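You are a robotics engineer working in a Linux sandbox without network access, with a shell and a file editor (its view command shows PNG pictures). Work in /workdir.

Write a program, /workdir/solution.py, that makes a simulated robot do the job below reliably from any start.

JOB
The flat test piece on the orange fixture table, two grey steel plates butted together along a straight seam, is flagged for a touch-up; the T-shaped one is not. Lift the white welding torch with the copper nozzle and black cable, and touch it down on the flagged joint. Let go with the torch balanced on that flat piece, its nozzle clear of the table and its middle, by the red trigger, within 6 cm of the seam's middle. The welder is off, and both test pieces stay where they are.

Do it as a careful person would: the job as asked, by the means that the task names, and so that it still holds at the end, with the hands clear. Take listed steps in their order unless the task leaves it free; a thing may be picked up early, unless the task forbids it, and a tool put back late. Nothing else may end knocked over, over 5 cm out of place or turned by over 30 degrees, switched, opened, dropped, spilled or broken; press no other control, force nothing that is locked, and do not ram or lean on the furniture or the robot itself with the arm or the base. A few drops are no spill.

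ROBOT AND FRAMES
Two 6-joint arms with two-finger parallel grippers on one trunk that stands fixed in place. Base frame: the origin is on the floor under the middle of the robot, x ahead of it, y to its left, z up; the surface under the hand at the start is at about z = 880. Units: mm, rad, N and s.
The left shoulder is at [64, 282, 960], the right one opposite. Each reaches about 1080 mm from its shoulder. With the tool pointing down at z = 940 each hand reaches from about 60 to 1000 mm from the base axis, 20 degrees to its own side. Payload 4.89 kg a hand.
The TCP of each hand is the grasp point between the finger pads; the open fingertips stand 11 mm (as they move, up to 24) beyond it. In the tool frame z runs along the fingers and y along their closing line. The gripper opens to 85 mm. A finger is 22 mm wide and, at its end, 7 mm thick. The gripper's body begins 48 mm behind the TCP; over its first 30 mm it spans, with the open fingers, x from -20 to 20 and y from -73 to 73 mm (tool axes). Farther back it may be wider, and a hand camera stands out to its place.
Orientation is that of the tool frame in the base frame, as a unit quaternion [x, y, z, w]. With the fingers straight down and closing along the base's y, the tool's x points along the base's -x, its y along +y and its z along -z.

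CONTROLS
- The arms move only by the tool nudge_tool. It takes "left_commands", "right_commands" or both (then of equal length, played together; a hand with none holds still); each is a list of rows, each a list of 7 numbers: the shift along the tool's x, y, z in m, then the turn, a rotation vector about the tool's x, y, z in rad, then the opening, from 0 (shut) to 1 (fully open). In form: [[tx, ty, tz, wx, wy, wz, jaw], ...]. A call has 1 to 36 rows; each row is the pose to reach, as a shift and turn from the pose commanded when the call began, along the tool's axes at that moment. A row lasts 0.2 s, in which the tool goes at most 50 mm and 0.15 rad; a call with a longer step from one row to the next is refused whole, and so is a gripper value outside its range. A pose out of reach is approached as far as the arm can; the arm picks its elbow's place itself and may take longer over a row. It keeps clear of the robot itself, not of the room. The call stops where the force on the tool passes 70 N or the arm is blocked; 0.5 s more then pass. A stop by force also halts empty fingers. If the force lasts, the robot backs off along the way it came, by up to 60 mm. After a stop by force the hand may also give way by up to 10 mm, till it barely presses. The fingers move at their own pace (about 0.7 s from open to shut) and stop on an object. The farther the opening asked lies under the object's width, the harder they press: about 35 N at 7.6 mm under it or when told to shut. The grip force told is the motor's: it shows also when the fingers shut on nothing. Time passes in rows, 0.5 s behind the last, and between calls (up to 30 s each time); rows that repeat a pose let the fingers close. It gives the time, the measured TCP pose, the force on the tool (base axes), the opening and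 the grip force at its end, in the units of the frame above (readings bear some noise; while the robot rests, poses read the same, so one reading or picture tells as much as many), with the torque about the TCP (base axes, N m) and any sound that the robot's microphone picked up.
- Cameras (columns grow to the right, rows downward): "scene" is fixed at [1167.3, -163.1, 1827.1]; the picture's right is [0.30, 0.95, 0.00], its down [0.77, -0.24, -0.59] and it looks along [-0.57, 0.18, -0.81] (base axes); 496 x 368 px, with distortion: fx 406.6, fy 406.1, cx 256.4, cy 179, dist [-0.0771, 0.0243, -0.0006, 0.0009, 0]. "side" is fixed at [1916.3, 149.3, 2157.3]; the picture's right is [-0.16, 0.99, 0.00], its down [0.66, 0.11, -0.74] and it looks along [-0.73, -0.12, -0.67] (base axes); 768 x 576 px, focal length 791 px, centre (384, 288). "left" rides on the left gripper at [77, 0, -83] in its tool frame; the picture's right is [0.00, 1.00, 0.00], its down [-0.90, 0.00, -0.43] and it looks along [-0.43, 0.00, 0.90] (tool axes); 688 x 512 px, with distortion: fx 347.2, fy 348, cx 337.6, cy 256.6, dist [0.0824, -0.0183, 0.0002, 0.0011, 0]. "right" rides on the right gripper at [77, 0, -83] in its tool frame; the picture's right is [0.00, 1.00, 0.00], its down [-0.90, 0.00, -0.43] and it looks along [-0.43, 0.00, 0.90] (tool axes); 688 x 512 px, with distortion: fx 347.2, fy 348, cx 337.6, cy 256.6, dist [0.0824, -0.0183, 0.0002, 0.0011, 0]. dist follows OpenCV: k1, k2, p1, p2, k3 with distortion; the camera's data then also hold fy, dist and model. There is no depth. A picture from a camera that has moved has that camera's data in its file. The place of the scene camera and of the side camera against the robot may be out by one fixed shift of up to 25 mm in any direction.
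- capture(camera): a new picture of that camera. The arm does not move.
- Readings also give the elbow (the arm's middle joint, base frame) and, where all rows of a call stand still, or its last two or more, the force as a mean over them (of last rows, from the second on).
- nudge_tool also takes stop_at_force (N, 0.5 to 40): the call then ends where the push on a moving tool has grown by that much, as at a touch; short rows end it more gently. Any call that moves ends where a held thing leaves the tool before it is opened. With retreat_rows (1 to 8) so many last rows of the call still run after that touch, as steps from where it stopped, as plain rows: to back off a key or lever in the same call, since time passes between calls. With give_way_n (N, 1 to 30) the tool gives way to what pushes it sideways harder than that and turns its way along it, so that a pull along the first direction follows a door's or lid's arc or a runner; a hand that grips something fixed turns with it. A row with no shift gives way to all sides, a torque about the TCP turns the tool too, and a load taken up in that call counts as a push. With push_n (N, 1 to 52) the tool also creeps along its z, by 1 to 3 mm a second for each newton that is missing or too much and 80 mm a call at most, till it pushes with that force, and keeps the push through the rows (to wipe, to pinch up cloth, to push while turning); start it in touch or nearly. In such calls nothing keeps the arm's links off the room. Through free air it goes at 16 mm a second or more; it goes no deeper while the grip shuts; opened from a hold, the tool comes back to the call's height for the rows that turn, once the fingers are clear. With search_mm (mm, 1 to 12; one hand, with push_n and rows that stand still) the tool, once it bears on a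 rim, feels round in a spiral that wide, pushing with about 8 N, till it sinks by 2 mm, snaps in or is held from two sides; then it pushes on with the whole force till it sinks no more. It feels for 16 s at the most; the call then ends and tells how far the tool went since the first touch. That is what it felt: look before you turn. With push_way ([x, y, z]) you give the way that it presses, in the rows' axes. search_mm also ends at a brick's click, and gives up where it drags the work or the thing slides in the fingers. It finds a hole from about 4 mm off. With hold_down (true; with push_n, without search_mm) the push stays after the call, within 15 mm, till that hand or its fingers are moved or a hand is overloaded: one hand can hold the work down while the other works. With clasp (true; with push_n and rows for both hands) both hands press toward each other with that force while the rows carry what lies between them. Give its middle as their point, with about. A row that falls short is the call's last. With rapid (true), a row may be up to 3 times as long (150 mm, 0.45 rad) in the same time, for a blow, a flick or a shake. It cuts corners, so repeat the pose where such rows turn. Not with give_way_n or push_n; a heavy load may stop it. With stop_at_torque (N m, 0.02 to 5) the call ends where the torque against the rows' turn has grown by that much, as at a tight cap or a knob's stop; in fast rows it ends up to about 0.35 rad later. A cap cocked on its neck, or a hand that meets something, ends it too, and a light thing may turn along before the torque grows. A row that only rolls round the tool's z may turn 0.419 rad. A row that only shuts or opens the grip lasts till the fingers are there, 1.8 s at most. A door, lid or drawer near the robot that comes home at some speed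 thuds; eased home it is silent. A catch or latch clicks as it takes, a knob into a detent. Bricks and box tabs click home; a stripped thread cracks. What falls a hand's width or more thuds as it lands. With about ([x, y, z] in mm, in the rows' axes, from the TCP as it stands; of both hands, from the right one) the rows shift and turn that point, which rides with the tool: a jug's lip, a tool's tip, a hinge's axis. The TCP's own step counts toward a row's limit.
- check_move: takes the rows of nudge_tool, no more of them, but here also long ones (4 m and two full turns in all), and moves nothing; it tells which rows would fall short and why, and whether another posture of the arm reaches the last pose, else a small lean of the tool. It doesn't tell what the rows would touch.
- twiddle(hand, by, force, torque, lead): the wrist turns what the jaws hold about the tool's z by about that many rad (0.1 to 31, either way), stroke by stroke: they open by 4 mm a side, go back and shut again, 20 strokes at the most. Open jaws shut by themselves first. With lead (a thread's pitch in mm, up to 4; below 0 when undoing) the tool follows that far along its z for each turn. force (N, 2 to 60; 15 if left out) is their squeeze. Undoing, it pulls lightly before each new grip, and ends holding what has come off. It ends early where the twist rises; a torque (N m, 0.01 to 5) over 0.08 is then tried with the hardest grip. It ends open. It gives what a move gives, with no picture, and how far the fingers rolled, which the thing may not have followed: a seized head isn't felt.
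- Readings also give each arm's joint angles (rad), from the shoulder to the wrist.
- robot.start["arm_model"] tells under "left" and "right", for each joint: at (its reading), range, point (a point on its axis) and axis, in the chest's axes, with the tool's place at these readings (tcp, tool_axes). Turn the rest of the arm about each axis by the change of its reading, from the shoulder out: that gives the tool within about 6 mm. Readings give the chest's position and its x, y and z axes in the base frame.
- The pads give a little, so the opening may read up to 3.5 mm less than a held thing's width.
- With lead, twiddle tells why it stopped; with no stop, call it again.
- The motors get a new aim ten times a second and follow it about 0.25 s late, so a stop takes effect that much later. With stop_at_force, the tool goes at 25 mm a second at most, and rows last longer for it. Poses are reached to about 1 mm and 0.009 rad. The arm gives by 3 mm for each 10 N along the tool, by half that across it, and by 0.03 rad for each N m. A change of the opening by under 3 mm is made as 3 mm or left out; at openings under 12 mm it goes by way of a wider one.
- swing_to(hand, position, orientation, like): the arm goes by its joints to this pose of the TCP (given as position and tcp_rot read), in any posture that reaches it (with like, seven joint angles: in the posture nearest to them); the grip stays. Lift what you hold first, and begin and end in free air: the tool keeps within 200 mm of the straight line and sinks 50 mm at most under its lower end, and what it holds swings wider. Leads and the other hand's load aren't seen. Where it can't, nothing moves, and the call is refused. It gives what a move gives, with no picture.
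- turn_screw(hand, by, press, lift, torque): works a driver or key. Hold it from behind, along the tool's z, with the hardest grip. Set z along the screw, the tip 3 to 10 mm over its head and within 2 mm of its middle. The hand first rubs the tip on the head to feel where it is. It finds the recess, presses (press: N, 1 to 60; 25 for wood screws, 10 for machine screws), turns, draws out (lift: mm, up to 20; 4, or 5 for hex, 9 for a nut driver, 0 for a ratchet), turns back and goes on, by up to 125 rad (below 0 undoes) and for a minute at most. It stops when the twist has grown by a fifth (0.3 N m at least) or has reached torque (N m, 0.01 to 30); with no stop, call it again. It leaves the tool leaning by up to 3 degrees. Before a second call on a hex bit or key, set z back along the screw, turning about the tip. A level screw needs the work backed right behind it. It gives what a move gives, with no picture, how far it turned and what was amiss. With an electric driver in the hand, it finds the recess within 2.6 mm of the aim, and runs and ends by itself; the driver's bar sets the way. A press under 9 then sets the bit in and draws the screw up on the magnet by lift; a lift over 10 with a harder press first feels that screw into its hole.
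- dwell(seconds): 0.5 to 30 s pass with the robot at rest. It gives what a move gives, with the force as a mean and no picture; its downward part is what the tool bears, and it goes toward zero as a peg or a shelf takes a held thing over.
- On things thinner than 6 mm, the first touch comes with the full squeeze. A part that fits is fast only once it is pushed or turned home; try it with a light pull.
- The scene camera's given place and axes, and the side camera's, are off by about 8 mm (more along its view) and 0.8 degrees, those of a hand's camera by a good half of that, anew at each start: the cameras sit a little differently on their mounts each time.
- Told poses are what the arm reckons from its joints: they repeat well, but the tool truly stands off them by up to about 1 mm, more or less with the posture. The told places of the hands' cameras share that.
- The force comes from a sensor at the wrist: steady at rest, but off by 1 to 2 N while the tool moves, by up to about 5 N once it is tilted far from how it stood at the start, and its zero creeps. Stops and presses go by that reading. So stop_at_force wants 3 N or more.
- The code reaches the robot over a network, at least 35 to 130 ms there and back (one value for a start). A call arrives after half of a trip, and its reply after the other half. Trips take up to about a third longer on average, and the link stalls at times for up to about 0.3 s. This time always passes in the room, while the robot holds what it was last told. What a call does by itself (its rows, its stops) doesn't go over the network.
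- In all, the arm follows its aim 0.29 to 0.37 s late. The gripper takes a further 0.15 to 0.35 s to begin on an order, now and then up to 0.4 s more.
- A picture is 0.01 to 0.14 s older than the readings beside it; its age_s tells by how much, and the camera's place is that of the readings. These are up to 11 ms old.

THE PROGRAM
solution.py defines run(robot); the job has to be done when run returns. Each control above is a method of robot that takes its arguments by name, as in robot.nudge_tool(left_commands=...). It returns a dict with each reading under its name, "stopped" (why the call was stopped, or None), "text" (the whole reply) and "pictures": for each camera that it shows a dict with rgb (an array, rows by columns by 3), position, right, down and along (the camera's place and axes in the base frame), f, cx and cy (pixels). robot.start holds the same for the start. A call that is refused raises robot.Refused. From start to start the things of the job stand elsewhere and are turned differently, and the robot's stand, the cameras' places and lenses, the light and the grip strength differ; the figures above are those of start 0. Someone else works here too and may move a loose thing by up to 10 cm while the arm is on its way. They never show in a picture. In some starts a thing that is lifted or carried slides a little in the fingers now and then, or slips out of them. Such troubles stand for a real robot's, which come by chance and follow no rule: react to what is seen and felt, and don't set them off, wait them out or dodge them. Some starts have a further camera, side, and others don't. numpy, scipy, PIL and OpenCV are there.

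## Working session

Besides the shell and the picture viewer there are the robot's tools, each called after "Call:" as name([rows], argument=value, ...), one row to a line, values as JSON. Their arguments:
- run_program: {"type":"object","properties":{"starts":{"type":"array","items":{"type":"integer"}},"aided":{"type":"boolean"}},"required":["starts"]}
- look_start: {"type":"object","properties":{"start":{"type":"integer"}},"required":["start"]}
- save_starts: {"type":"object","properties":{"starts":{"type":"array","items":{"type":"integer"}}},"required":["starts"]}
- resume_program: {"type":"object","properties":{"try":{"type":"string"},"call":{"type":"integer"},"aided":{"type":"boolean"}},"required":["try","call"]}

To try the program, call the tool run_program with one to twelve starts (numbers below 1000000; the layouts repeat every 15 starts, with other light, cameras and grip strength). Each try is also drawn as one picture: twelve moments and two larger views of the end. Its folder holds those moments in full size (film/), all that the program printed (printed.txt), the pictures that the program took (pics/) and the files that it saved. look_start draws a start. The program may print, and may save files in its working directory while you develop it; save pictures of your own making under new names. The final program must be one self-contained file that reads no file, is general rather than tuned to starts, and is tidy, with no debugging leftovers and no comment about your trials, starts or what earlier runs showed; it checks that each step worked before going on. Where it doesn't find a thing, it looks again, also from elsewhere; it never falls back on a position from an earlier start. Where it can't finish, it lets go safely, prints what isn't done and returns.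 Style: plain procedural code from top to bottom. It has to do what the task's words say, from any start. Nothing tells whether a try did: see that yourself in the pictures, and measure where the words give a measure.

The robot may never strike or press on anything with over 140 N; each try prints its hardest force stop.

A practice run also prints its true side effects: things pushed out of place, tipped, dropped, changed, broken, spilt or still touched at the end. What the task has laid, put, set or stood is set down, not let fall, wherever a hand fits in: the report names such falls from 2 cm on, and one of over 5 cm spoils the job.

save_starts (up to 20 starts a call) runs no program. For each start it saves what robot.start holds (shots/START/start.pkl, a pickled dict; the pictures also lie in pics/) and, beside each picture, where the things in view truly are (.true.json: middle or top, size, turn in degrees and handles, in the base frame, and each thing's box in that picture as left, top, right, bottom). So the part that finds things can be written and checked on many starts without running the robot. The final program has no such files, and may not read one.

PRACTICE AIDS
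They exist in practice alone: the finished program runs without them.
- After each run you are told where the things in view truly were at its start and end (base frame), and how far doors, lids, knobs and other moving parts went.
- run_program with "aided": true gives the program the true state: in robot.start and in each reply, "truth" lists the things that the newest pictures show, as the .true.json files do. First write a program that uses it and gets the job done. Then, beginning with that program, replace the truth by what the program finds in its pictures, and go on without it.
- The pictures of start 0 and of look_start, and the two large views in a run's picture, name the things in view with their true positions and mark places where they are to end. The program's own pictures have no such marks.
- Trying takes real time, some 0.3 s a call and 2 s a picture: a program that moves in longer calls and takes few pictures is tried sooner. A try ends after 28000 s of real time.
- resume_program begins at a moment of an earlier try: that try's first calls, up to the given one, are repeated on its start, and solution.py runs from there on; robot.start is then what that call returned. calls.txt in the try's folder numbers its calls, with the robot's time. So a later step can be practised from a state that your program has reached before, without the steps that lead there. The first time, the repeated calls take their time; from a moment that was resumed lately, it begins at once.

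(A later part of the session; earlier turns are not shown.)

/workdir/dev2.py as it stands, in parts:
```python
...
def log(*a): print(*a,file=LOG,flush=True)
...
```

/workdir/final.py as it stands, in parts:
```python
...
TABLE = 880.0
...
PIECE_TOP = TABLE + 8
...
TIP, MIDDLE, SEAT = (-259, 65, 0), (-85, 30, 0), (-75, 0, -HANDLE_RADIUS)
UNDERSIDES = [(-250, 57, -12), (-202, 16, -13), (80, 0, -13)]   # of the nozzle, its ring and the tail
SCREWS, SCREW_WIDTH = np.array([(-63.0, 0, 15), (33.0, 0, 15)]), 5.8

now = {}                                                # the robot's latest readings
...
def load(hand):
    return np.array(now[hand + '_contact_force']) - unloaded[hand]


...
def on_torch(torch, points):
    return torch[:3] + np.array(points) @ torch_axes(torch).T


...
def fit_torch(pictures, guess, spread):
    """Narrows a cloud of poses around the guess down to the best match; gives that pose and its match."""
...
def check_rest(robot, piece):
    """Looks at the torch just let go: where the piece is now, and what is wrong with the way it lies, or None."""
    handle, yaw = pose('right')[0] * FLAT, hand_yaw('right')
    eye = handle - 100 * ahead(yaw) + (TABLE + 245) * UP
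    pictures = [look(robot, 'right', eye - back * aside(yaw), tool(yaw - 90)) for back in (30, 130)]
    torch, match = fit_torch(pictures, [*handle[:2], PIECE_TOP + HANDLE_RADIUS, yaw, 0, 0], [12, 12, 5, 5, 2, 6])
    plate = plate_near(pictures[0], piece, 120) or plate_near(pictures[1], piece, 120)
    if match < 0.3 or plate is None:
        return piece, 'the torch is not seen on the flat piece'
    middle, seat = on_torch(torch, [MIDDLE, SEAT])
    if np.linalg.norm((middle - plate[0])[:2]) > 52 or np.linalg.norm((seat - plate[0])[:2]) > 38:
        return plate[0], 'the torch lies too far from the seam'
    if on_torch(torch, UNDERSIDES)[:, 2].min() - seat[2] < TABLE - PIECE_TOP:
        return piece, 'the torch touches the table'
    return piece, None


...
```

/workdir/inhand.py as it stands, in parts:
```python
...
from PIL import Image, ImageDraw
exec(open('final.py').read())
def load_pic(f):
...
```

```bash
cd /workdir && for s in 154 153 155; do echo == $s; cut -c1-190 runs/058_start$s/log.txt; done
```

```text
== 154
edge 620
found 396,-44,888
torch 867,-177,887,80,1,3 0.74
seat -0.7,17.8
close 866,-178,896,80,1,20 0.75
mid    c22 t46 R 676,17,1010 w36 F 4.7,1.8,-12.3 T 668,11,984 ypr 33.1,5.0,11.5 clr 83 nz 972 s12 sag25 g36
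seat 2.4,33.1
slide 3.1,15.2
press  c31 t56 R 689,35,992 w36 F 3.2,3.5,9.6 T 681,29,967 ypr 33.6,-1.0,10.4 clr 92 nz 978 s10 sag25 g36
aside  c35 t64 T 680,31,966 ypr 34.9,-0.8,1.1 clr 81 nz 970
fault draw_back the torch slid in the fingers 690,34,1042 600,620,1200
torch 684,38,957,35,-1,8 0.67
seat -4.0,17.9
close 687,33,966,35,-1,21 0.64
mid    c50 t90 R 701,18,1010 w36 F 1.9,1.6,-12.3 T 693,12,994 ypr 32.9,5.7,11.0 clr 90 nz 979 s11 sag15 g36
seat 0.6,22.5
slide 4.5,4.6
fault draw_back a move was stopped in row 9 (right hand): the held thing left the tool 538,29,1010 600,620,1200
torch 625,48,953,30,-1,7 0.37
seat -4.3,18.4
close 630,35,962,28,-1,18 0.64
mid    c67 t119 R 662,18,1012 w36 F 3.0,1.6,-12.4 T 655,13,996 ypr 32.9,8.5,10.9 clr 80 nz 970 s11 sag14 g36
seat 0.9,22.8
slide 5.2,4.5
fault draw_back a move was stopped in row 9 (right hand): the held thing left the tool 506,30,1010 600,620,1200
torch 574,40,937,26,15,17 0.47
seat nan,nan
fault pick_up a move was stopped in row 11 (right hand): the held thing left the too 575,30,1007 600,620,1200
torch 639,-18,948,84,3,-20 0.23
torch 582,37,940,27,16,15 0.47
seat nan,nan
close 590,24,949,22,16,20 0.53
mid    c101 t178 R 630,18,1009 w33 F 3.0,1.2,-11.2 T 624,13,1001 ypr 31.7,9.3,-80.7 clr 14 nz 974 s9 sag1 g36
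seat nan,nan
slide 0.0,0.0
stage  c104 t182 R 370,35,994 w33 F 12.2,0.9,-11.9 T 363,32,986 ypr 27.6,11.8,-78.2 clr -11 nz 949 s9 sag-0 g36
again 396,-44,888
cable 926,73,983 1.00
grip   c116 t202 R 369,35,994 w33 F 9.8,1.3,-11.4 L 925,72,985 w15 F -3.4,-2.9,0.5
over   c117 t208 R 429,140,1012 w33 F 8.7,6.3,-10.7 L 868,492,1061 w22 F 0.5,-11.3,-2.6 T 425,134,1003 ypr 54.3,17.5,-72.5 clr -17 nz 943 s10 sag0 g36
seat nan,nan
slide 0.0,0.0
press  c133 t231 R 442,19,916 w33 F -1.3,2.6,9.4 L 888,309,979 w15 F 13.6,6.7,1.3 T 439,13,911 ypr 64.5,-2.6,-86.6 clr -24 nz 932 s7 sag0 g36 d 48
letgo 134 986/15/2.7 995/15/-3.0 985/15/5.7 1000/15/-3.8 998/44/-0.1 999/85/-0.1 1114/85/-0.6 1200/85/-0.1
free   c145 t259 T 449,31,904 ypr 60.1,0.0,0.0 clr 14 nz 904 d 29
rest 456,26,890,60,-1,1 0.64 clr 18,15,8 None
== 153
edge 662
found 508,-65,888
torch 913,-189,893,80,1,2 0.71
seat -2.7,18.0
close 910,-188,897,80,1,20 0.75
mid    c22 t44 R 721,16,1011 w36 F 3.8,1.0,-12.7 T 722,16,996 ypr 32.8,2.7,9.8 clr 104 nz 992 s0 sag15 g38
seat 0.4,20.7
slide 3.1,2.7
stage  c25 t48 R 413,42,990 w36 F 11.2,0.6,-12.8 T 414,42,975 ypr 26.8,6.3,10.4 clr 68 nz 957 s1 sag15 g37
again 508,-65,888
cable 971,85,989 1.14
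grip   c37 t68 R 413,42,990 w36 F 10.5,0.5,-13.5 L 971,84,994 w14 F 0.7,1.0,-0.4
over   c38 t74 R 527,127,1010 w36 F 3.7,2.7,-11.4 L 911,526,1063 w22 F 9.5,-15.6,-0.7 T 528,128,993 ypr 66.4,13.3,9.2 clr 54 nz 947 s3 sag16 g38
seat 4.2,22.2
slide 6.8,4.2
press  c47 t86 R 541,14,919 w36 F -1.3,1.0,7.1 L 917,333,976 w16 F 4.0,0.0,3.5 T 542,15,905 ypr 75.2,-0.3,9.8 clr 26 nz 913 s-2 sag13 g37 d 26
letgo 48 994/16/0.2 994/44/0.3 993/85/0.3 1111/85/-2.1 1200/85/-0.9
free   c56 t110 T 549,15,910 ypr 67.1,4.2,-1.7 clr -0 nz 892 d 25
rest 548,17,900,67,3,-8 0.65 clr -3,3,19 the torch touches the table
torch 548,12,903,67,4,-1 0.69
seat -0.6,10.4
close 546,14,907,67,4,19 0.72
stage  c76 t144 R 409,59,989 w36 F 4.7,1.0,-12.4 T 409,59,979 ypr 28.3,18.4,10.3 clr 20 nz 914 s3 sag9 g38
again 508,-65,888
cable 964,474,1022 0.66
cable 964,276,1064 0.59
cable 964,86,1049 0.94
grip   c94 t172 R 409,59,989 w36 F 5.4,0.7,-12.9 L 964,83,1048 w18 F 1.0,1.1,-0.8
over   c95 t178 R 528,124,1011 w36 F -1.0,-1.9,-13.0 L 912,527,1066 w24 F 13.3,-11.4,1.9 T 529,124,1002 ypr 66.8,18.2,9.2 clr 42 nz 937 s3 sag9 g37
seat 4.7,14.0
slide 5.3,3.7
press  c107 t194 R 542,13,911 w36 F -2.4,4.4,4.7 L 920,336,988 w22 F 15.5,9.2,25.7 T 542,14,905 ypr 75.5,-0.4,9.2 clr 26 nz 913 s-1 sag6 g38 d 25
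letgo 108 999/23/9.7 1014/25/2.9 1031/25/1.1 1032/45/0.4 1030/85/0.6 1109/85/-2.0 1200/85/-0.7
free   c118 t220 T 545,12,907 ypr 71.3,2.0,-1.7 clr 7 nz 898 d 22
rest 544,14,896,71,-1,-11 0.67 clr 3,10,10 None
== 155
edge 668
found 552,172,888
torch 916,-130,884,81,-1,1 0.67
seat -1.9,17.1
close 914,-132,897,80,-1,21 0.74
mid    c22 t45 R 725,16,1009 w36 F 3.7,0.2,-12.3 T 721,12,989 ypr 33.3,6.1,11.5 clr 84 nz 973 s7 sag19 g24
seat 1.3,24.8
slide 3.2,7.8
press  c32 t56 R 738,36,983 w36 F 3.4,2.9,9.5 T 734,32,966 ypr 33.4,-2.8,11.0 clr 99 nz 985 s4 sag17 g24
aside  c36 t65 T 734,34,965 ypr 35.3,-2.5,1.7 clr 88 nz 976
fault draw_back the torch slid in the fingers 738,35,1037 600,620,1201
torch 736,39,955,36,-3,2 0.73
seat -4.2,15.7
close 735,35,968,36,-3,21 0.68
mid    c51 t91 R 746,18,1010 w36 F 1.0,0.2,-11.9 T 743,15,995 ypr 33.0,6.0,11.5 clr 90 nz 979 s6 sag14 g23
seat -0.3,19.6
slide 3.9,3.8
stage  c54 t96 R 413,42,990 w36 F 10.1,0.8,-11.9 T 410,40,975 ypr 27.1,6.6,10.3 clr 66 nz 956 s5 sag14 g24
again 552,172,888
cable 970,104,995 1.23
grip   c64 t112 R 413,42,990 w36 F 9.2,0.4,-12.0 L 970,105,999 w14 F 0.9,0.7,0.1
over   c66 t122 R 549,348,1010 w37 F 1.0,0.2,-11.1 L 912,729,1060 w25 F 9.4,-7.8,-2.5 T 548,345,992 ypr 73.0,11.9,5.7 clr 56 nz 949 s7 sag17 g24
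seat 1.8,21.4
slide 6.0,5.6
press  c75 t134 R 576,253,920 w37 F -0.8,0.6,5.3 L 916,586,979 w19 F 9.5,-1.5,5.2 T 576,249,905 ypr 83.0,-0.3,6.9 clr 23 nz 911 s4 sag15 g24 d 23
letgo 76 997/19/2.5 1008/19/1.7 1017/19/-0.4 1016/44/-0.7 1016/85/-1.3 1111/85/-0.4 1200/85/-0.1
free   c86 t158 T 576,248,907 ypr 81.4,1.9,-0.6 clr 8 nz 899 d 21
rest 579,247,894,82,-1,-7 0.71 clr 8,11,10 None
```

```bash
cd /workdir && python3 - <<'EOF'
import glob,re
rows=[]
for f in sorted(glob.glob('runs/*/log.txt')):
    if int(f[5:8])<38: continue
    L=open(f).read().split('\n')
    for i,l in enumerate(L):
        if l.startswith('free') and i+1<len(L) and L[i+1].startswith('rest'):
            m=re.search(r'T (\S+) ypr (\S+) clr (\S+) nz (\S+)',l); r=re.search(r'rest (\S+) (\S+) clr (\S+) (.*)',L[i+1])
            if m and r:
                s=int(re.search(r'start(\d+)',f).group(1))
                rows.append((float(m.group(4)),f[5:8],s,s%15,m.group(1),m.group(2),m.group(3),r.group(1),r.group(3),r.group(4)[:20]))
for r in sorted(rows): print(*r)
EOF
```

```text
892.0 058 153 3 549,15,910 67.1,4.2,-1.7 -0 548,17,900,67,3,-8 -3,3,19 the torch touches th
895.0 038 109 4 453,21,908 58.8,3.3,0.0 4 449,24,900,59,1,-1 9,8,15 None
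895.0 044 50 5 571,243,908 80.8,3.3,0.0 4 574,247,898,81,1,-6 2,7,15 the torch touches th
895.0 047 124 4 452,24,908 58.8,3.3,0.0 4 451,26,902,59,1,-7 4,8,13 None
895.0 050 124 4 450,24,908 58.5,3.3,0.0 4 450,26,902,59,1,-4 6,9,13 None
898.0 044 112 7 583,333,907 83.7,1.8,-2.9 6 588,331,891,83,-0,-8 5,10,11 None
898.0 047 50 5 574,243,907 80.8,2.1,-1.1 7 577,246,897,81,-0,-7 6,10,11 None
898.0 058 153 3 545,12,907 71.3,2.0,-1.7 7 544,14,896,71,-1,-11 3,10,10 None
899.0 038 106 1 523,268,906 80.1,1.5,-1.7 8 522,270,905,80,0,-6 8,9,12 None
899.0 038 110 5 572,237,907 80.2,2.0,0.0 8 575,232,894,80,-1,-5 11,11,10 None
899.0 038 111 6 596,299,907 87.8,1.8,-1.1 8 601,300,893,87,-1,-5 11,11,10 None
899.0 042 110 5 572,242,906 80.4,1.7,-0.6 8 575,237,894,80,-0,-4 10,11,10 None
899.0 044 53 8 516,75,906 63.2,1.8,-0.0 8 514,73,899,64,-0,-3 10,11,11 None
899.0 048 50 5 575,247,906 80.8,1.5,-1.7 8 578,250,896,81,-0,-6 8,11,11 None
899.0 048 112 7 582,351,907 83.7,1.7,-1.7 8 588,350,891,84,0,-5 6,9,13 None
899.0 058 155 5 576,248,907 81.4,1.9,-0.6 8 579,247,894,82,-1,-7 8,11,10 None
900.0 038 108 3 544,12,906 70.9,1.5,-0.0 9 539,14,903,71,-0,-5 11,11,11 None
900.0 044 50 5 573,239,906 80.3,1.3,-1.1 9 576,243,896,80,-0,-5 8,11,11 None
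900.0 044 114 9 535,127,906 80.7,0.2,-7.5 8 532,130,916,81,-0,-14 -1,8,10 the torch touches th
900.0 044 115 10 560,356,906 78.4,1.4,-0.6 9 557,363,913,78,0,-5 7,10,12 None
900.0 044 126 6 593,309,906 87.0,1.2,-1.7 9 592,309,899,87,-1,-6 10,12,9 None
900.0 047 50 5 574,246,906 80.2,0.3,-6.9 8 577,249,896,80,-2,-15 3,11,7 the torch touches th
900.0 048 126 6 593,316,906 87.1,1.0,-2.9 9 592,317,899,87,-1,-7 9,12,9 None
900.0 050 133 13 538,251,906 70.0,1.5,0.0 9 540,249,902,70,1,2 12,11,13 None
901.0 044 121 1 523,265,906 80.1,0.9,-1.7 10 525,267,891,80,-1,-5 10,12,9 None
901.0 048 114 9 535,124,905 81.3,0.1,-5.2 9 533,127,915,82,-0,-8 4,9,11 None
901.0 048 114 9 536,126,905 81.2,-0.0,-5.8 9 533,128,915,82,-0,-11 2,9,10 the torch touches th
901.0 048 121 1 522,279,905 80.1,0.1,-5.2 9 524,280,892,80,-2,-15 5,12,5 None
901.0 050 131 11 514,182,906 64.0,1.0,-1.7 10 517,183,906,64,-0,-7 6,10,11 None
901.0 050 133 13 538,250,905 70.6,0.5,-2.9 10 540,248,902,70,-1,-7 9,12,9 None
902.0 038 107 2 572,134,906 78.9,1.0,0.0 12 569,131,903,79,-1,-4 14,13,8 None
902.0 044 114 9 536,130,905 81.9,-0.1,-4.6 11 535,133,911,82,-2,-10 7,12,7 None
902.0 050 114 9 535,122,905 81.8,0.1,-3.4 11 534,124,912,82,-2,-10 7,12,7 None
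902.0 050 114 9 535,124,905 81.8,0.2,-2.9 11 533,126,911,82,-1,-8 9,12,7 None
902.0 050 131 11 512,176,905 63.9,0.2,-3.4 11 516,177,905,64,-1,-9 7,11,8 None
903.0 042 102 12 570,109,905 65.7,0.5,0.0 13 568,108,903,66,-2,-4 14,14,7 None
903.0 047 104 14 525,102,905 66.5,0.5,0.0 13 529,104,892,66,-1,-4 10,12,10 None
903.0 050 132 12 569,104,905 65.1,0.5,0.0 13 566,103,899,65,-1,-3 13,13,8 None
903.0 050 132 12 569,99,905 66.5,0.1,-2.3 12 567,99,899,67,-2,-7 11,14,6 None
904.0 038 104 14 521,88,905 67.5,0.1,-0.6 14 525,91,891,67,-0,3 18,13,10 None
904.0 038 105 0 498,197,904 60.6,0.0,0.0 14 498,199,903,61,-2,-2 18,15,7 None
904.0 044 104 14 522,91,905 65.8,0.3,-0.0 14 527,94,891,66,-0,3 16,13,11 None
904.0 044 113 8 517,80,905 64.6,0.3,-0.0 14 518,83,895,65,-1,0 17,15,8 None
904.0 058 154 4 449,31,904 60.1,0.0,0.0 14 456,26,890,60,-1,1 18,15,8 None
910.0 050 124 4 454,30,903 64.4,-1.7,0.6 21 454,32,896,65,-3,9 32,22,2 None
```

```bash
cd /workdir && cat > restfit.py <<'EOF'
import glob,re,json,pickle,sys,numpy as np
from PIL import Image
from multiprocessing import Pool
import final as F
def pic(f):
    j=json.load(open(f[:-4]+'.json')); p={k:(np.array(v) if isinstance(v,list) else v) for k,v in j.items()}
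    p['rgb']=np.array(Image.open(f).convert('RGB')); return p
def cases():
    out=[]
    for f in sorted(glob.glob('runs/*/log.txt')):
        if int(f[5:8])<38: continue
        d=f[:-8]; L=open(f).read().split('\n'); T=[]
        for i,l in enumerate(L):
            if l.startswith('free') and i+1<len(L) and L[i+1].startswith('rest'):
                m=re.search(r'T (\S+) ypr (\S+) clr (\S+) nz (\S+)',l)
                T.append(m and [float(x) for x in ','.join(m.groups()).split(',')])
        ps=[p for p in sorted(glob.glob(d+'/pics/*_right.png')) if abs(json.load(open(p[:-4]+'.json'))['position'][2]-1125)<6 and abs(json.load(open(p[:-4]+'.json'))['right'][2])<0.03 and abs(json.load(open(p[:-4]+'.json'))['along'][2]+0.9)<0.03]
        if len(ps)!=2*len(T): print('skip',d,len(ps),len(T)); continue
        for i,t in enumerate(T):
            if t: out.append((d,ps[2*i:2*i+2],t))
    return out
def one(c):
    d,ps,t=c
    return F.fit_torch([pic(p) for p in ps],[t[0],t[1],904.5,t[3]+3,0,0],[12,12,5,5,2,6])[0]
if __name__=='__main__':
    C=cases()
    with Pool(4) as P: R=P.map(one,C)
    pickle.dump((C,R),open('restfit.pkl','wb'))
    print(len(C))
EOF
nproc; time python3 restfit.py; python3 - <<'EOF'
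import pickle,numpy as np,final as F
C,R=pickle.load(open('restfit.pkl','rb'))
T=np.array([c[2] for c in C]); R=np.array(R)
print('pitch err',np.mean(R[:,4]-T[:,4]),np.std(R[:,4]-T[:,4]),'roll err',np.mean(R[:,5]-T[:,5]),np.std(R[:,5]-T[:,5]))
for pt in [(-250,57,-12),(-229,40,-12),(-215,28,-12),(-202,16,-13),(-250,30,-12),(-250,20,-12),(-250,10,-12),(-250,0,-12)]:
    e=np.array([F.on_torch(r,pt)[2]-F.on_torch(r,F.SEAT)[2]+8 for r in R])
    for nm,y in (('clr',T[:,6]),('nz',T[:,7]-892)):
        a=np.polyfit(e,y,1); print(pt,nm,'bias %.1f sd %.1f'%(np.mean(e-y),np.std(e-y)),'fit',a.round(2),'res %.2f'%np.std(y-np.polyval(a,e)))
A=np.c_[R[:,4],R[:,5],np.ones(len(R))]; w=np.linalg.lstsq(A,T[:,6],rcond=None)[0]; print(w,np.std(A@w-T[:,6]))
EOF
```

```text
2
skip runs/048_start112 1 1
44
pitch err -1.6585430236303365 0.6349605270858583 roll err -3.40098431615863 4.200341992838626
(-250, 57, -12) clr bias -0.3 sd 4.2 fit [0.43 5.51] res 2.36
(-250, 57, -12) nz bias 0.8 sd 4.6 fit [0.34 5.26] res 2.28
(-229, 40, -12) clr bias 1.0 sd 2.8 fit [0.62 3.03] res 2.14
(-229, 40, -12) nz bias 2.1 sd 3.1 fit [0.5  3.21] res 2.09
(-215, 28, -12) clr bias 1.9 sd 2.0 fit [ 0.84 -0.06] res 1.88
(-215, 28, -12) nz bias 3.0 sd 2.2 fit [0.69 0.56] res 1.86
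(-202, 16, -13) clr bias 1.8 sd 1.7 fit [ 1.17 -3.69] res 1.60
(-202, 16, -13) nz bias 2.9 sd 1.5 fit [ 0.99 -2.75] res 1.54
(-250, 30, -12) clr bias 2.0 sd 2.1 fit [0.74 0.94] res 1.75
(-250, 30, -12) nz bias 3.1 sd 2.4 fit [0.61 1.3 ] res 1.73
(-250, 20, -12) clr bias 2.9 sd 1.6 fit [ 0.87 -1.3 ] res 1.58
(-250, 20, -12) nz bias 4.0 sd 1.8 fit [ 0.74 -0.78] res 1.50
(-250, 10, -12) clr bias 3.8 sd 1.7 fit [ 0.92 -2.8 ] res 1.72
(-250, 10, -12) nz bias 4.9 sd 1.6 fit [ 0.81 -2.38] res 1.47
(-250, 0, -12) clr bias 4.7 sd 2.3 fit [ 0.84 -2.37] res 2.21
(-250, 0, -12) nz bias 5.8 sd 1.9 fit [ 0.76 -2.4 ] res 1.78
[-2.69621575  0.2848796   9.41831274] 1.5801994686853167
real	0m5.236s
user	0m9.023s
sys	0m0.365s
```

```bash
cd /workdir && python3 - <<'EOF'
import pickle,numpy as np,final as F
C,R=pickle.load(open('restfit.pkl','rb'))
rows=[]
for c,r in zip(C,R):
    e=F.on_torch(r,F.UNDERSIDES)[:,2]-F.on_torch(r,F.SEAT)[2]+8
    rows.append((c[2][6],c[0][5:],c[2][4],c[2][5],e.round(1)))
for r in sorted(rows,key=lambda r:r[4][1])[:14]: print(*r)
EOF
python3 - <<'EOF'
# older runs with the nozzle touching
import glob,re
for f in sorted(glob.glob('/workdir/runs/*/log.txt')):
    L=open(f).read().split('\n')
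    for i,l in enumerate(L):
        m=re.search(r'T (\S+) ypr (\S+) clr (\S+) nz (\S+)',l)
        if l.startswith('free') and m and float(m.group(3))<=4 and int(f[14:17])<38: print(f[14:-8],m.groups(),L[i+1][:90])
EOF
```

```text
-0.0 058_start153 4.2 -1.7 [-3.   3.2 19.2]
4.0 044_start50 3.3 0.0 [ 2.4  6.8 15.2]
8.0 044_start114 0.2 -7.5 [-1.2  8.  10.6]
4.0 047_start124 3.3 0.0 [ 3.1  8.  13.1]
4.0 050_start124 3.3 0.0 [ 6.2  8.8 13.3]
9.0 048_start114 -0.0 -5.8 [0.7 8.9 9.9]
9.0 048_start114 0.1 -5.2 [ 3.9  9.2 11.1]
7.0 058_start153 2.0 -1.7 [ 2.6  9.3 10.2]
8.0 038_start106 1.5 -1.7 [ 6.1  9.4 12.1]
6.0 044_start112 1.8 -2.9 [ 5.6  9.6 11.4]
9.0 044_start115 1.4 -0.6 [ 5.9  9.6 11.6]
10.0 050_start131 1.0 -1.7 [ 5.4  9.7 11.1]
9.0 044_start50 1.3 -1.1 [ 7.1 10.1 11.3]
7.0 047_start50 2.1 -1.1 [ 8.2 10.1 11.9]
022_start12 ('577,96,910', '60.2,4.1,-6.9', '-5', '889') end    c49 t78 T 577,96,910 ypr 60.2,4.1,-6.9 clr -5 nz 889 d 21
022_start4 ('458,17,912', '53.2,5.3,-0.0', '-1', '891') end    c49 t78 T 458,17,912 ypr 53.2,5.3,-0.0 clr -1 nz 891 d 23
027_start32 ('570,130,907', '78.4,1.0,-9.8', '3', '896') rest 568,131,905,78,-1,-19 0.68 543,60,888
027_start32 ('571,128,906', '77.4,0.1,-16.9', '-1', '894') rest 569,129,905,77,-1,-22 0.71 544,60,888
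027_start38 ('514,63,908', '61.9,3.3,0.0', '4', '895') rest 521,60,891,61,2,-3 0.65 479,7,888
027_start39 ('537,125,906', '83.1,0.4,-11.0', '4', '897') rest 538,127,909,83,-1,-18 0.70 518,48,888
027_start39 ('538,150,905', '81.8,-1.6,-22.3', '1', '896') rest 537,152,911,82,-2,-25 0.69 518,48,888
027_start43 ('539,244,910', '64.6,4.1,-3.4', '-2', '891') rest 536,248,902,65,3,-9 0.66 500,183,888
027_start44 ('526,88,910', '61.0,4.0,-5.7', '-3', '890') rest 525,84,900,61,2,-14 0.65 479,23,888
027_start44 ('524,86,907', '63.9,1.4,-8.0', '3', '896') rest 523,82,897,64,-1,-18 0.66 478,24,888
```

```bash
cd /workdir && python3 - <<'EOF'
s=open('final.py').read()
s=s.replace("""UNDERSIDES = [(-250, 57, -12), (-202, 16, -13), (80, 0, -13)]   # of the nozzle, its ring and the tail
""","""UNDERSIDES = [(-250, 57, -12), (-202, 16, -13), (80, 0, -13)]   # of the nozzle, its ring and the tail
CLEARANCES = (0, 5.5, 0)    # their least heights over the table; the ring is a little up even when the nozzle touches
""")
s=s.replace("""    if on_torch(torch, UNDERSIDES)[:, 2].min() - seat[2] < TABLE - PIECE_TOP:
""","""    if any(on_torch(torch, UNDERSIDES)[:, 2] - seat[2] + PIECE_TOP - TABLE < CLEARANCES):
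""")
open('final.py','w').write(s)
EOF
diff final_v3.py final.py; awk 'length>120{print FILENAME": "FNR": "length}' final.py; cp final.py solution.py; python3 -c "import solution"
```

```text
31a32
> CLEARANCES = (0, 5.5, 0)    # their least heights over the table; the ring is a little up even when the nozzle touches
448,449c449,450
<     start_yaw = hand_yaw('right')
<     bend = pose('right')[0] + to_bend(start_yaw)
---
>     (start, axes), start_yaw = pose('right'), hand_yaw('right')
>     bend = start + to_bend(start_yaw)
452c453,454
<     way = []
---
>     # Straight up first: swung from low down, a drooping nozzle would sweep the valve levers at the table's edge.
>     way = [(start + max(0, CARRY - start[2]) * UP, axes)]
548c550
<     if on_torch(torch, UNDERSIDES)[:, 2].min() - seat[2] < TABLE - PIECE_TOP:
---
>     if any(on_torch(torch, UNDERSIDES)[:, 2] - seat[2] + PIECE_TOP - TABLE < CLEARANCES):
```

Call:
run_program(starts=[158,159,160,161,162,163,164,168])

```text
start 158: the program ran to its end; ended at 122 s after 61 calls; force stops 0; side effects: none; picture: runs/059_start158/film.png
truly, at the start (base frame, mm): welding torch middle [869.0, -263.0, 896.0], turned -50.0 degrees; butt joint test piece middle [471.0, 11.0, 884.0], turned 36.0 degrees; clamp piston rod middle [540.0, -485.0, 968.0], slid to -0.1 (shut -4.0, open 50.0); toggle clamp arm middle [631.0, -485.0, 1013.0], turned to -0.1 degrees (shut -3.0, open 78.0); clamp valve lever middle [309.0, -356.0, 848.0], turned to 50.0 degrees (shut -50.0, open 50.0); side pusher valve lever middle [309.0, -201.0, 848.0], turned to 50.0 degrees (shut -50.0, open 50.0); steel beam workpiece middle [721.0, 165.0, 925.0], turned -90.0 degrees; T-joint test piece middle [495.0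, 340.0, 902.0], turned -90.0 degrees; side pusher pad middle [807.0, -85.0, 930.0], slid to 1.0 (shut -22.0, open 3.0); end pusher valve lever middle [309.0, -549.0, 848.0], turned to -50.0 degrees (shut -50.0, open 50.0); welding torch nozzle middle [834.0, -403.0, 896.0], turned -50.0 degrees
truly, at the end (base frame, mm): welding torch middle [456.0, 25.0, 904.0], turned -65.0 degrees; butt joint test piece middle [471.0, 11.0, 884.0], turned 36.0 degrees; welding torch trigger middle [476.0, 59.0, 904.0], slid to -0.0 (shut 0.0, open 4.0); toggle clamp arm middle [631.0, 745.0, 1013.0], turned to -0.1 degrees (shut -3.0, open 78.0); welding torch nozzle middle [386.0, -101.0, 904.0], turned -65.0 degrees; clamp piston rod middle [540.0, 745.0, 968.0], slid to -0.1 (shut -4.0, open 50.0); side pusher valve lever middle [309.0, -201.0, 848.0], turned to 50.0 degrees (shut -50.0, open 50.0); steel beam workpiece middle [721.0, 165.0, 925.0], turned -90.0 degrees; T-joint test piece middle [495.0, 340.0, 902.0], turned -90.0 degrees; side pusher pad middle [807.0, 375.0, 930.0], slid to 1.0 (shut -22.0, open 3.0)
truly, parts that move: clamp piston rod slides from -4 (shut) to 50 (open) mm: -0.1 at the start, -0.1 to -0.1 on the way, -0.1 at the end; toggle clamp arm turns from -3 (shut) to 78 (open) degrees: -0.1 at the start, -0.1 to -0.1 on the way, -0.1 at the end; clamp valve lever turns from -50 (shut) to 50 (open) degrees: 50 at the start, 50 to 50 on the way, 50 at the end; side pusher valve lever turns from -50 (shut) to 50 (open) degrees: 50 at the start, 50 to 50 on the way, 50 at the end; side pusher pad slides from -22 (shut) to 3 (open) mm: 1 at the start, 0.9 to 1 on the way, 1 at the end; end pusher valve lever turns from -50 (shut) to 50 (open) degrees: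 -50 at the start, -50 to -50 on the way, -50 at the end; toggle clamp arm turns from -3 (shut) to 78 (open) degrees: -0.1 at the start, -0.1 to -0.1 on the way, -0.1 at the end; toggle clamp arm turns from -3 (shut) to 78 (open) degrees: -0.1 at the start, -0.1 to -0.1 on the way, -0.1 at the end

start 159: the program ran to its end; ended at 185 s after 100 calls; force stops 0; side effects: none; picture: runs/059_start159/film.png
truly, at the start (base frame, mm): welding torch middle [819.0, -213.0, 896.0], turned -50.0 degrees; butt joint test piece middle [517.0, 48.0, 884.0], turned 79.0 degrees; toggle clamp arm middle [580.0, -435.0, 1013.0], turned to -0.1 degrees (shut -3.0, open 78.0); steel beam workpiece middle [672.0, 215.0, 925.0], turned -90.0 degrees; clamp piston rod middle [490.0, -435.0, 968.0], slid to -0.1 (shut -4.0, open 50.0); T-joint test piece middle [445.0, 390.0, 902.0], turned -90.0 degrees; side pusher pad middle [757.0, -35.0, 930.0], slid to 1.0 (shut -22.0, open 3.0); welding torch nozzle middle [784.0, -353.0, 896.0], turned -50.0 degrees; side pusher pad middle [757.0, 425.0, 930.0], slid to 1.0 (shut -22.0, open 3.0); clamp valve lever middle [259.0, -306.0, 848.0], turned to 50.0 degrees (shut -50.0, open 50.0); side pusher valve lever middle [259.0, -151.0, 848.0], turned to 50.0 degrees (shut -50.0, open 50.0); welding torch trigger middle [830.0, -175.0, 896.0], slid to -0.0 (shut 0.0, open 4.0); clamp piston rod middle [840.0, -435.0, 968.0], slid to -0.1 (shut -4.0, open 50.0)
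truly, at the end (base frame, mm): welding torch middle [498.0, 48.0, 904.0], turned -47.0 degrees; butt joint test piece middle [517.0, 48.0, 884.0], turned 79.0 degrees; welding torch trigger middle [507.0, 87.0, 904.0], slid to -0.0 (shut 0.0, open 4.0); welding torch nozzle middle [469.0, -93.0, 903.0], turned -47.0 degrees; toggle clamp arm middle [581.0, 795.0, 1013.0], turned to -0.1 degrees (shut -3.0, open 78.0); clamp piston rod middle [490.0, 795.0, 968.0], slid to -0.1 (shut -4.0, open 50.0); steel beam workpiece middle [672.0, 215.0, 925.0], turned -90.0 degrees; side pusher pad middle [757.0, -35.0, 930.0], slid to 1.0 (shut -22.0, open 3.0); side pusher pad middle [757.0, 425.0, 930.0], slid to 1.0 (shut -22.0, open 3.0); side pusher valve lever middle [259.0, -151.0, 848.0], turned to 50.0 degrees (shut -50.0, open 50.0); side pusher pad middle [757.0, 870.0, 930.0], slid to 1.0 (shut -22.0, open 3.0); T-joint test piece middle [445.0, 390.0, 902.0], turned -90.0 degrees
truly, parts that move: toggle clamp arm turns from -3 (shut) to 78 (open) degrees: -0.1 at the start, -0.1 to -0.1 on the way, -0.1 at the end; clamp piston rod slides from -4 (shut) to 50 (open) mm: -0.1 at the start, -0.1 to -0.1 on the way, -0.1 at the end; side pusher pad slides from -22 (shut) to 3 (open) mm: 1 at the start, 0.9 to 1 on the way, 1 at the end; clamp valve lever turns from -50 (shut) to 50 (open) degrees: 50 at the start, 50 to 50 on the way, 50 at the end; side pusher valve lever turns from -50 (shut) to 50 (open) degrees: 50 at the start, 50 to 50 on the way, 50 at the end; welding torch trigger slides from 0 (shut) to 4 (open) mm: -0 at the start, -0 to -0 on the way, -0 at the end; toggle clamp arm turns from -3 (shut) to 78 (open) degrees: -0.1 at the start, -0.1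 to -0.1 on the way, -0.1 at the end; toggle clamp arm turns from -3 (shut) to 78 (open) degrees: -0.1 at the start, -0.1 to -0.1 on the way, -0.1 at the end

start 160: the program ran to its end; ended at 120 s after 60 calls; force stops 0; side effects: none; picture: runs/059_start160/film.png
truly, at the start (base frame, mm): welding torch middle [869.0, -164.0, 896.0], turned -50.0 degrees; butt joint test piece middle [536.0, 279.0, 884.0], turned 3.0 degrees; toggle clamp arm middle [631.0, -385.0, 1013.0], turned to -0.1 degrees (shut -3.0, open 78.0); clamp piston rod middle [540.0, -385.0, 968.0], slid to -0.1 (shut -4.0, open 50.0); welding torch nozzle middle [834.0, -303.0, 896.0], turned -50.0 degrees; T-joint test piece middle [495.0, 440.0, 902.0], turned -90.0 degrees; clamp piston rod middle [890.0, -385.0, 968.0], slid to -0.1 (shut -4.0, open 50.0); side pusher pad middle [807.0, -465.0, 930.0], slid to 1.0 (shut -22.0, open 3.0); steel beam workpiece middle [722.0, 265.0, 925.0], turned -90.0 degrees; welding torch trigger middle [880.0, -125.0, 896.0], slid to -0.0 (shut 0.0, open 4.0); side pusher pad middle [807.0, 15.0, 930.0], slid to 1.0 (shut -22.0, open 3.0); toggle clamp arm middle [981.0, -385.0, 1013.0], turned to -0.1 degrees (shut -3.0, open 78.0); side pusher pad middle [765.0, -598.0, 930.0], slid to 0.9 (shut -22.0, open 3.0); clamp valve lever middle [309.0, -256.0, 848.0], turned to 50.0 degrees (shut -50.0, open 50.0); side pusher valve lever middle [309.0, -101.0, 848.0], turned to 50.0 degrees (shut -50.0, open 50.0); side pusher pad middle [807.0, 475.0, 930.0], slid to 1.0 (shut -22.0, open 3.0)
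truly, at the end (base frame, mm): welding torch middle [516.0, 273.0, 904.0], turned -51.0 degrees; butt joint test piece middle [536.0, 279.0, 884.0], turned 3.0 degrees; welding torch trigger middle [528.0, 311.0, 905.0], slid to -0.0 (shut 0.0, open 4.0); welding torch nozzle middle [478.0, 134.0, 899.0], turned -51.0 degrees; T-joint test piece middle [495.0, 440.0, 902.0], turned -90.0 degrees; toggle clamp arm middle [631.0, 845.0, 1013.0], turned to -0.1 degrees (shut -3.0, open 78.0); steel beam workpiece middle [722.0, 265.0, 925.0], turned -90.0 degrees; clamp piston rod middle [540.0, 845.0, 968.0], slid to -0.1 (shut -4.0, open 50.0); side pusher pad middle [807.0, 475.0, 930.0], slid to 1.0 (shut -22.0, open 3.0)
truly, parts that move: toggle clamp arm turns from -3 (shut) to 78 (open) degrees: -0.1 at the start, -0.1 to -0.1 on the way, -0.1 at the end; clamp piston rod slides from -4 (shut) to 50 (open) mm: -0.1 at the start, -0.1 to -0.1 on the way, -0.1 at the end; side pusher pad slides from -22 (shut) to 3 (open) mm: 1 at the start, 0.9 to 1 on the way, 1 at the end; welding torch trigger slides from 0 (shut) to 4 (open) mm: -0 at the start, -0 to -0 on the way, -0 at the end; toggle clamp arm turns from -3 (shut) to 78 (open) degrees: -0.1 at the start, -0.1 to -0.1 on the way, -0.1 at the end; clamp valve lever turns from -50 (shut) to 50 (open) degrees: 50 at the start, 50 to 50 on the way, 50 at the end; side pusher valve lever turns from -50 (shut) to 50 (open) degrees: 50 at the start, 50 to 50 on the way, 50 at the end; end pusher pad slides from -22 (shut) to 3 (open) mm: 0.8 at the start, 0.8 to 0.8 on the way, 0.8 at the end

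start 161: the program ran to its end; ended at 117 s after 59 calls; force stops 0; side effects: none; picture: runs/059_start161/film.png
truly, at the start (base frame, mm): welding torch middle [869.0, -264.0, 896.0], turned -50.0 degrees; butt joint test piece middle [472.0, 115.0, 884.0], turned 58.0 degrees; steel beam workpiece middle [722.0, 165.0, 925.0], turned -90.0 degrees; T-joint test piece middle [495.0, 340.0, 902.0], turned -90.0 degrees; toggle clamp arm middle [630.0, -485.0, 1013.0], turned to -0.1 degrees (shut -3.0, open 78.0); clamp piston rod middle [540.0, -485.0, 968.0], slid to -0.1 (shut -4.0, open 50.0); side pusher pad middle [807.0, 375.0, 930.0], slid to 1.0 (shut -22.0, open 3.0); side pusher valve lever middle [309.0, -201.0, 848.0], turned to 50.0 degrees (shut -50.0, open 50.0); side pusher pad middle [807.0, -85.0, 930.0], slid to 1.0 (shut -22.0, open 3.0); clamp valve lever middle [309.0, -356.0, 848.0], turned to 50.0 degrees (shut -50.0, open 50.0); welding torch nozzle middle [834.0, -403.0, 896.0], turned -50.0 degrees; welding torch trigger middle [880.0, -225.0, 896.0], slid to -0.0 (shut 0.0, open 4.0)
truly, at the end (base frame, mm): welding torch middle [453.0, 118.0, 904.0], turned -65.0 degrees; butt joint test piece middle [472.0, 115.0, 884.0], turned 58.0 degrees; welding torch trigger middle [473.0, 152.0, 905.0], slid to -0.0 (shut 0.0, open 4.0); toggle clamp arm middle [631.0, 745.0, 1013.0], turned to -0.1 degrees (shut -3.0, open 78.0); welding torch nozzle middle [383.0, -8.0, 903.0], turned -65.0 degrees; clamp piston rod middle [540.0, 745.0, 968.0], slid to -0.1 (shut -4.0, open 50.0); T-joint test piece middle [495.0, 340.0, 902.0], turned -90.0 degrees; steel beam workpiece middle [722.0, 165.0, 925.0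], turned -90.0 degrees; side pusher valve lever middle [309.0, -201.0, 848.0], turned to 50.0 degrees (shut -50.0, open 50.0); side pusher pad middle [807.0, 375.0, 930.0], slid to 1.0 (shut -22.0, open 3.0)
truly, parts that move: toggle clamp arm turns from -3 (shut) to 78 (open) degrees: -0.1 at the start, -0.1 to -0.1 on the way, -0.1 at the end; clamp piston rod slides from -4 (shut) to 50 (open) mm: -0.1 at the start, -0.1 to -0.1 on the way, -0.1 at the end; side pusher pad slides from -22 (shut) to 3 (open) mm: 1 at the start, 0.9 to 1 on the way, 1 at the end; side pusher valve lever turns from -50 (shut) to 50 (open) degrees: 50 at the start, 50 to 50 on the way, 50 at the end; clamp valve lever turns from -50 (shut) to 50 (open) degrees: 50 at the start, 50 to 50 on the way, 50 at the end; welding torch trigger slides from 0 (shut) to 4 (open) mm: -0 at the start, -0 to -0 on the way, -0 at the end; toggle clamp arm turns from -3 (shut) to 78 (open) degrees: -0.1 at the start, -0.1 to -0.1 on the way, -0.1 at the end; toggle clamp arm turns from -3 (shut) to 78 (open) degrees: -0.1 at the start, -0.1 to -0.1 on the way, -0.1 at the end

start 162: the program ran to its end; ended at 122 s after 56 calls; force stops 0; side effects: none; picture: runs/059_start162/film.png
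truly, at the start (base frame, mm): welding torch middle [919.0, -214.0, 896.0], turned -50.0 degrees; butt joint test piece middle [526.0, 29.0, 884.0], turned -143.0 degrees; clamp piston rod middle [590.0, -435.0, 968.0], slid to -0.1 (shut -4.0, open 50.0); toggle clamp arm middle [680.0, -435.0, 1013.0], turned to -0.1 degrees (shut -3.0, open 78.0); steel beam workpiece middle [772.0, 215.0, 925.0], turned -90.0 degrees; T-joint test piece middle [545.0, 390.0, 902.0], turned -90.0 degrees; clamp valve lever middle [359.0, -306.0, 848.0], turned to 50.0 degrees (shut -50.0, open 50.0); side pusher valve lever middle [359.0, -151.0, 848.0], turned to 50.0 degrees (shut -50.0, open 50.0); end pusher valve lever middle [359.0, -499.0, 848.0], turned to -50.0 degrees (shut -50.0, open 50.0); welding torch nozzle middle [884.0, -353.0, 896.0], turned -50.0 degrees; side pusher pad middle [857.0, -35.0, 930.0], slid to 1.0 (shut -22.0, open 3.0); side pusher pad middle [857.0, -515.0, 930.0], slid to 1.0 (shut -22.0, open 3.0); clamp piston rod middle [940.0, -435.0, 968.0], slid to -0.1 (shut -4.0, open 50.0)
truly, at the end (base frame, mm): welding torch middle [509.0, 36.0, 904.0], turned -65.0 degrees; butt joint test piece middle [526.0, 29.0, 884.0], turned -143.0 degrees; welding torch trigger middle [529.0, 70.0, 905.0], slid to -0.0 (shut 0.0, open 4.0); welding torch nozzle middle [438.0, -90.0, 903.0], turned -65.0 degrees; side pusher valve lever middle [359.0, -151.0, 848.0], turned to 50.0 degrees (shut -50.0, open 50.0); T-joint test piece middle [545.0, 390.0, 902.0], turned -90.0 degrees; steel beam workpiece middle [772.0, 215.0, 925.0], turned -90.0 degrees; clamp valve lever middle [359.0, -306.0, 848.0], turned to 50.0 degrees (shut -50.0, open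 50.0)
truly, parts that move: clamp piston rod slides from -4 (shut) to 50 (open) mm: -0.1 at the start, -0.1 to -0.1 on the way, -0.1 at the end; toggle clamp arm turns from -3 (shut) to 78 (open) degrees: -0.1 at the start, -0.1 to -0.1 on the way, -0.1 at the end; clamp valve lever turns from -50 (shut) to 50 (open) degrees: 50 at the start, 50 to 50 on the way, 50 at the end; side pusher valve lever turns from -50 (shut) to 50 (open) degrees: 50 at the start, 50 to 50 on the way, 50 at the end; end pusher valve lever turns from -50 (shut) to 50 (open) degrees: -50 at the start, -50 to -50 on the way, -50 at the end; side pusher pad slides from -22 (shut) to 3 (open) mm: 1 at the start, 1 to 1 on the way, 1 at the end; toggle clamp arm turns from -3 (shut) to 78 (open) degrees: -0.1 at the start, -0.1 to -0.1 on the way, -0.1 at the end; toggle clamp arm turns from -3 (shut) to 78 (open) degrees: -0.1 at the start, -0.1 to -0.1 on the way, -0.1 at the end

start 163: the program ran to its end; ended at 117 s after 58 calls; force stops 0; side effects: none; picture: runs/059_start163/film.png
truly, at the start (base frame, mm): welding torch middle [869.0, -163.0, 896.0], turned -50.0 degrees; butt joint test piece middle [503.0, 180.0, 884.0], turned -20.0 degrees; toggle clamp arm middle [631.0, -385.0, 1013.0], turned to -0.1 degrees (shut -3.0, open 78.0); clamp piston rod middle [540.0, -385.0, 968.0], slid to -0.1 (shut -4.0, open 50.0); T-joint test piece middle [495.0, 440.0, 902.0], turned -90.0 degrees; steel beam workpiece middle [721.0, 265.0, 925.0], turned -90.0 degrees; side pusher valve lever middle [309.0, -101.0, 848.0], turned to 50.0 degrees (shut -50.0, open 50.0); side pusher pad middle [807.0, 15.0, 930.0], slid to 1.0 (shut -22.0, open 3.0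); clamp valve lever middle [309.0, -256.0, 848.0], turned to 50.0 degrees (shut -50.0, open 50.0); welding torch nozzle middle [834.0, -303.0, 896.0], turned -50.0 degrees; welding torch trigger middle [880.0, -125.0, 896.0], slid to -0.0 (shut 0.0, open 4.0)
truly, at the end (base frame, mm): welding torch middle [479.0, 173.0, 904.0], turned -60.0 degrees; butt joint test piece middle [503.0, 180.0, 884.0], turned -20.0 degrees; welding torch trigger middle [496.0, 209.0, 904.0], slid to -0.0 (shut 0.0, open 4.0); welding torch nozzle middle [420.0, 42.0, 903.0], turned -60.0 degrees; toggle clamp arm middle [631.0, 845.0, 1013.0], turned to -0.1 degrees (shut -3.0, open 78.0); clamp piston rod middle [540.0, 845.0, 968.0], slid to -0.1 (shut -4.0, open 50.0); steel beam workpiece middle [721.0, 265.0, 925.0], turned -90.0 degrees; T-joint test piece middle [495.0, 440.0, 902.0], turned -90.0 degrees; side pusher pad middle [807.0, 475.0, 930.0], slid to 1.0 (shut -22.0, open 3.0); side pusher valve lever middle [309.0, -101.0, 848.0], turned to 50.0 degrees (shut -50.0, open 50.0); side pusher pad middle [807.0, 15.0, 930.0], slid to 1.0 (shut -22.0, open 3.0)
truly, parts that move: toggle clamp arm turns from -3 (shut) to 78 (open) degrees: -0.1 at the start, -0.1 to -0.1 on the way, -0.1 at the end; clamp piston rod slides from -4 (shut) to 50 (open) mm: -0.1 at the start, -0.1 to -0.1 on the way, -0.1 at the end; side pusher valve lever turns from -50 (shut) to 50 (open) degrees: 50 at the start, 50 to 50 on the way, 50 at the end; side pusher pad slides from -22 (shut) to 3 (open) mm: 1 at the start, 0.9 to 1 on the way, 1 at the end; clamp valve lever turns from -50 (shut) to 50 (open) degrees: 50 at the start, 50 to 50 on the way, 50 at the end; welding torch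 trigger slides from 0 (shut) to 4 (open) mm: -0 at the start, -0 to -0 on the way, -0 at the end; toggle clamp arm turns from -3 (shut) to 78 (open) degrees: -0.1 at the start, -0.1 to -0.1 on the way, -0.1 at the end; toggle clamp arm turns from -3 (shut) to 78 (open) degrees: -0.1 at the start, -0.1 to -0.1 on the way, -0.1 at the end

start 164: the program ran to its end; ended at 122 s after 60 calls; force stops 0; side effects: none; picture: runs/059_start164/film.png
truly, at the start (base frame, mm): welding torch middle [869.0, -214.0, 896.0], turned -50.0 degrees; butt joint test piece middle [481.0, 28.0, 884.0], turned 21.0 degrees; steel beam workpiece middle [722.0, 215.0, 925.0], turned -90.0 degrees; clamp piston rod middle [540.0, -435.0, 968.0], slid to -0.1 (shut -4.0, open 50.0); toggle clamp arm middle [630.0, -435.0, 1013.0], turned to -0.1 degrees (shut -3.0, open 78.0); T-joint test piece middle [495.0, 390.0, 902.0], turned -90.0 degrees; side pusher pad middle [807.0, -35.0, 930.0], slid to 1.0 (shut -22.0, open 3.0); clamp valve lever middle [309.0, -306.0, 848.0], turned to 50.0 degrees (shut -50.0, open 50.0); side pusher valve lever middle [309.0, -151.0, 848.0], turned to 50.0 degrees (shut -50.0, open 50.0); side pusher pad middle [807.0, 425.0, 930.0], slid to 1.0 (shut -22.0, open 3.0); welding torch nozzle middle [834.0, -353.0, 896.0], turned -50.0 degrees; end pusher valve lever middle [309.0, -499.0, 848.0], turned to -50.0 degrees (shut -50.0, open 50.0)
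truly, at the end (base frame, mm): welding torch middle [461.0, 33.0, 904.0], turned -64.0 degrees; butt joint test piece middle [481.0, 28.0, 884.0], turned 21.0 degrees; welding torch trigger middle [480.0, 67.0, 904.0], slid to -0.0 (shut 0.0, open 4.0); welding torch nozzle middle [392.0, -94.0, 904.0], turned -64.0 degrees; toggle clamp arm middle [631.0, 795.0, 1013.0], turned to -0.1 degrees (shut -3.0, open 78.0); clamp piston rod middle [540.0, 795.0, 968.0], slid to -0.1 (shut -4.0, open 50.0); side pusher valve lever middle [309.0, -151.0, 848.0], turned to 50.0 degrees (shut -50.0, open 50.0); side pusher pad middle [807.0, 425.0, 930.0], slid to 1.0 (shut -22.0, open 3.0); steel beam workpiece middle [722.0, 215.0, 925.0], turned -90.0 degrees; T-joint test piece middle [495.0, 390.0, 902.0], turned -90.0 degrees; clamp valve lever middle [309.0, -306.0, 848.0], turned to 50.0 degrees (shut -50.0, open 50.0); side pusher pad middle [807.0, -35.0, 930.0], slid to 1.0 (shut -22.0, open 3.0)
truly, parts that move: clamp piston rod slides from -4 (shut) to 50 (open) mm: -0.1 at the start, -0.1 to -0.1 on the way, -0.1 at the end; toggle clamp arm turns from -3 (shut) to 78 (open) degrees: -0.1 at the start, -0.1 to -0.1 on the way, -0.1 at the end; side pusher pad slides from -22 (shut) to 3 (open) mm: 1 at the start, 0.9 to 1 on the way, 1 at the end; clamp valve lever turns from -50 (shut) to 50 (open) degrees: 50 at the start, 50 to 50 on the way, 50 at the end; side pusher valve lever turns from -50 (shut) to 50 (open) degrees: 50 at the start, 50 to 50 on the way, 50 at the end; end pusher valve lever turns from -50 (shut) to 50 (open) degrees: -50 at the start, -50 to -50 on the way, -50 at the end; toggle clamp arm turns from -3 (shut) to 78 (open) degrees: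 -0.1 at the start, -0.1 to -0.1 on the way, -0.1 at the end; toggle clamp arm turns from -3 (shut) to 78 (open) degrees: -0.1 at the start, -0.1 to -0.1 on the way, -0.1 at the end

start 168: the program ran to its end; ended at 224 s after 121 calls; force stops 0; side effects: none; picture: runs/059_start168/film.png
truly, at the start (base frame, mm): welding torch middle [869.0, -264.0, 896.0], turned -50.0 degrees; butt joint test piece middle [508.0, -63.0, 884.0], turned 33.0 degrees; clamp piston rod middle [540.0, -485.0, 968.0], slid to -0.1 (shut -4.0, open 50.0); toggle clamp arm middle [630.0, -485.0, 1013.0], turned to -0.1 degrees (shut -3.0, open 78.0); steel beam workpiece middle [722.0, 165.0, 925.0], turned -90.0 degrees; clamp valve lever middle [309.0, -356.0, 848.0], turned to 50.0 degrees (shut -50.0, open 50.0); T-joint test piece middle [495.0, 340.0, 902.0], turned -90.0 degrees; end pusher valve lever middle [309.0, -549.0, 848.0], turned to -50.0 degrees (shut -50.0, open 50.0); side pusher valve lever middle [309.0, -201.0, 848.0], turned to 50.0 degrees (shut -50.0, open 50.0); side pusher pad middle [807.0, -85.0, 930.0], slid to 1.0 (shut -22.0, open 3.0); side pusher pad middle [807.0, -565.0, 930.0], slid to 1.0 (shut -22.0, open 3.0)
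truly, at the end (base frame, mm): welding torch middle [486.0, -61.0, 904.0], turned -58.0 degrees; butt joint test piece middle [508.0, -63.0, 884.0], turned 33.0 degrees; welding torch trigger middle [502.0, -25.0, 904.0], slid to -0.0 (shut 0.0, open 4.0); welding torch nozzle middle [431.0, -195.0, 904.0], turned -57.0 degrees; side pusher valve lever middle [309.0, -201.0, 848.0], turned to 50.0 degrees (shut -50.0, open 50.0); clamp valve lever middle [309.0, -356.0, 848.0], turned to 50.0 degrees (shut -50.0, open 50.0); steel beam workpiece middle [722.0, 165.0, 925.0], turned -90.0 degrees; side pusher pad middle [807.0, -85.0, 930.0], slid to 1.0 (shut -22.0, open 3.0); T-joint test piece middle [495.0, 340.0, 902.0], turned -90.0 degrees; clamp piston rod middle [540.0, -485.0, 968.0], slid to -0.1 (shut -4.0, open 50.0)
truly, parts that move: clamp piston rod slides from -4 (shut) to 50 (open) mm: -0.1 at the start, -0.1 to -0.1 on the way, -0.1 at the end; toggle clamp arm turns from -3 (shut) to 78 (open) degrees: -0.1 at the start, -0.1 to -0.1 on the way, -0.1 at the end; clamp valve lever turns from -50 (shut) to 50 (open) degrees: 50 at the start, 50 to 50 on the way, 50 at the end; end pusher valve lever turns from -50 (shut) to 50 (open) degrees: -50 at the start, -50 to -50 on the way, -50 at the end; side pusher valve lever turns from -50 (shut) to 50 (open) degrees: 50 at the start, 50 to 50 on the way, 50 at the end; side pusher pad slides from -22 (shut) to 3 (open) mm: 1 at the start, 0.9 to 1 on the way, 1 at the end; toggle clamp arm turns from -3 (shut) to 78 (open) degrees: -0.1 at the start, -0.1 to -0.1 on the way, -0.1 at the end; welding torch trigger slides from 0 (shut) to 4 (open) mm: -0 at the start, -0 to -0 on the way, -0 at the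 end
```

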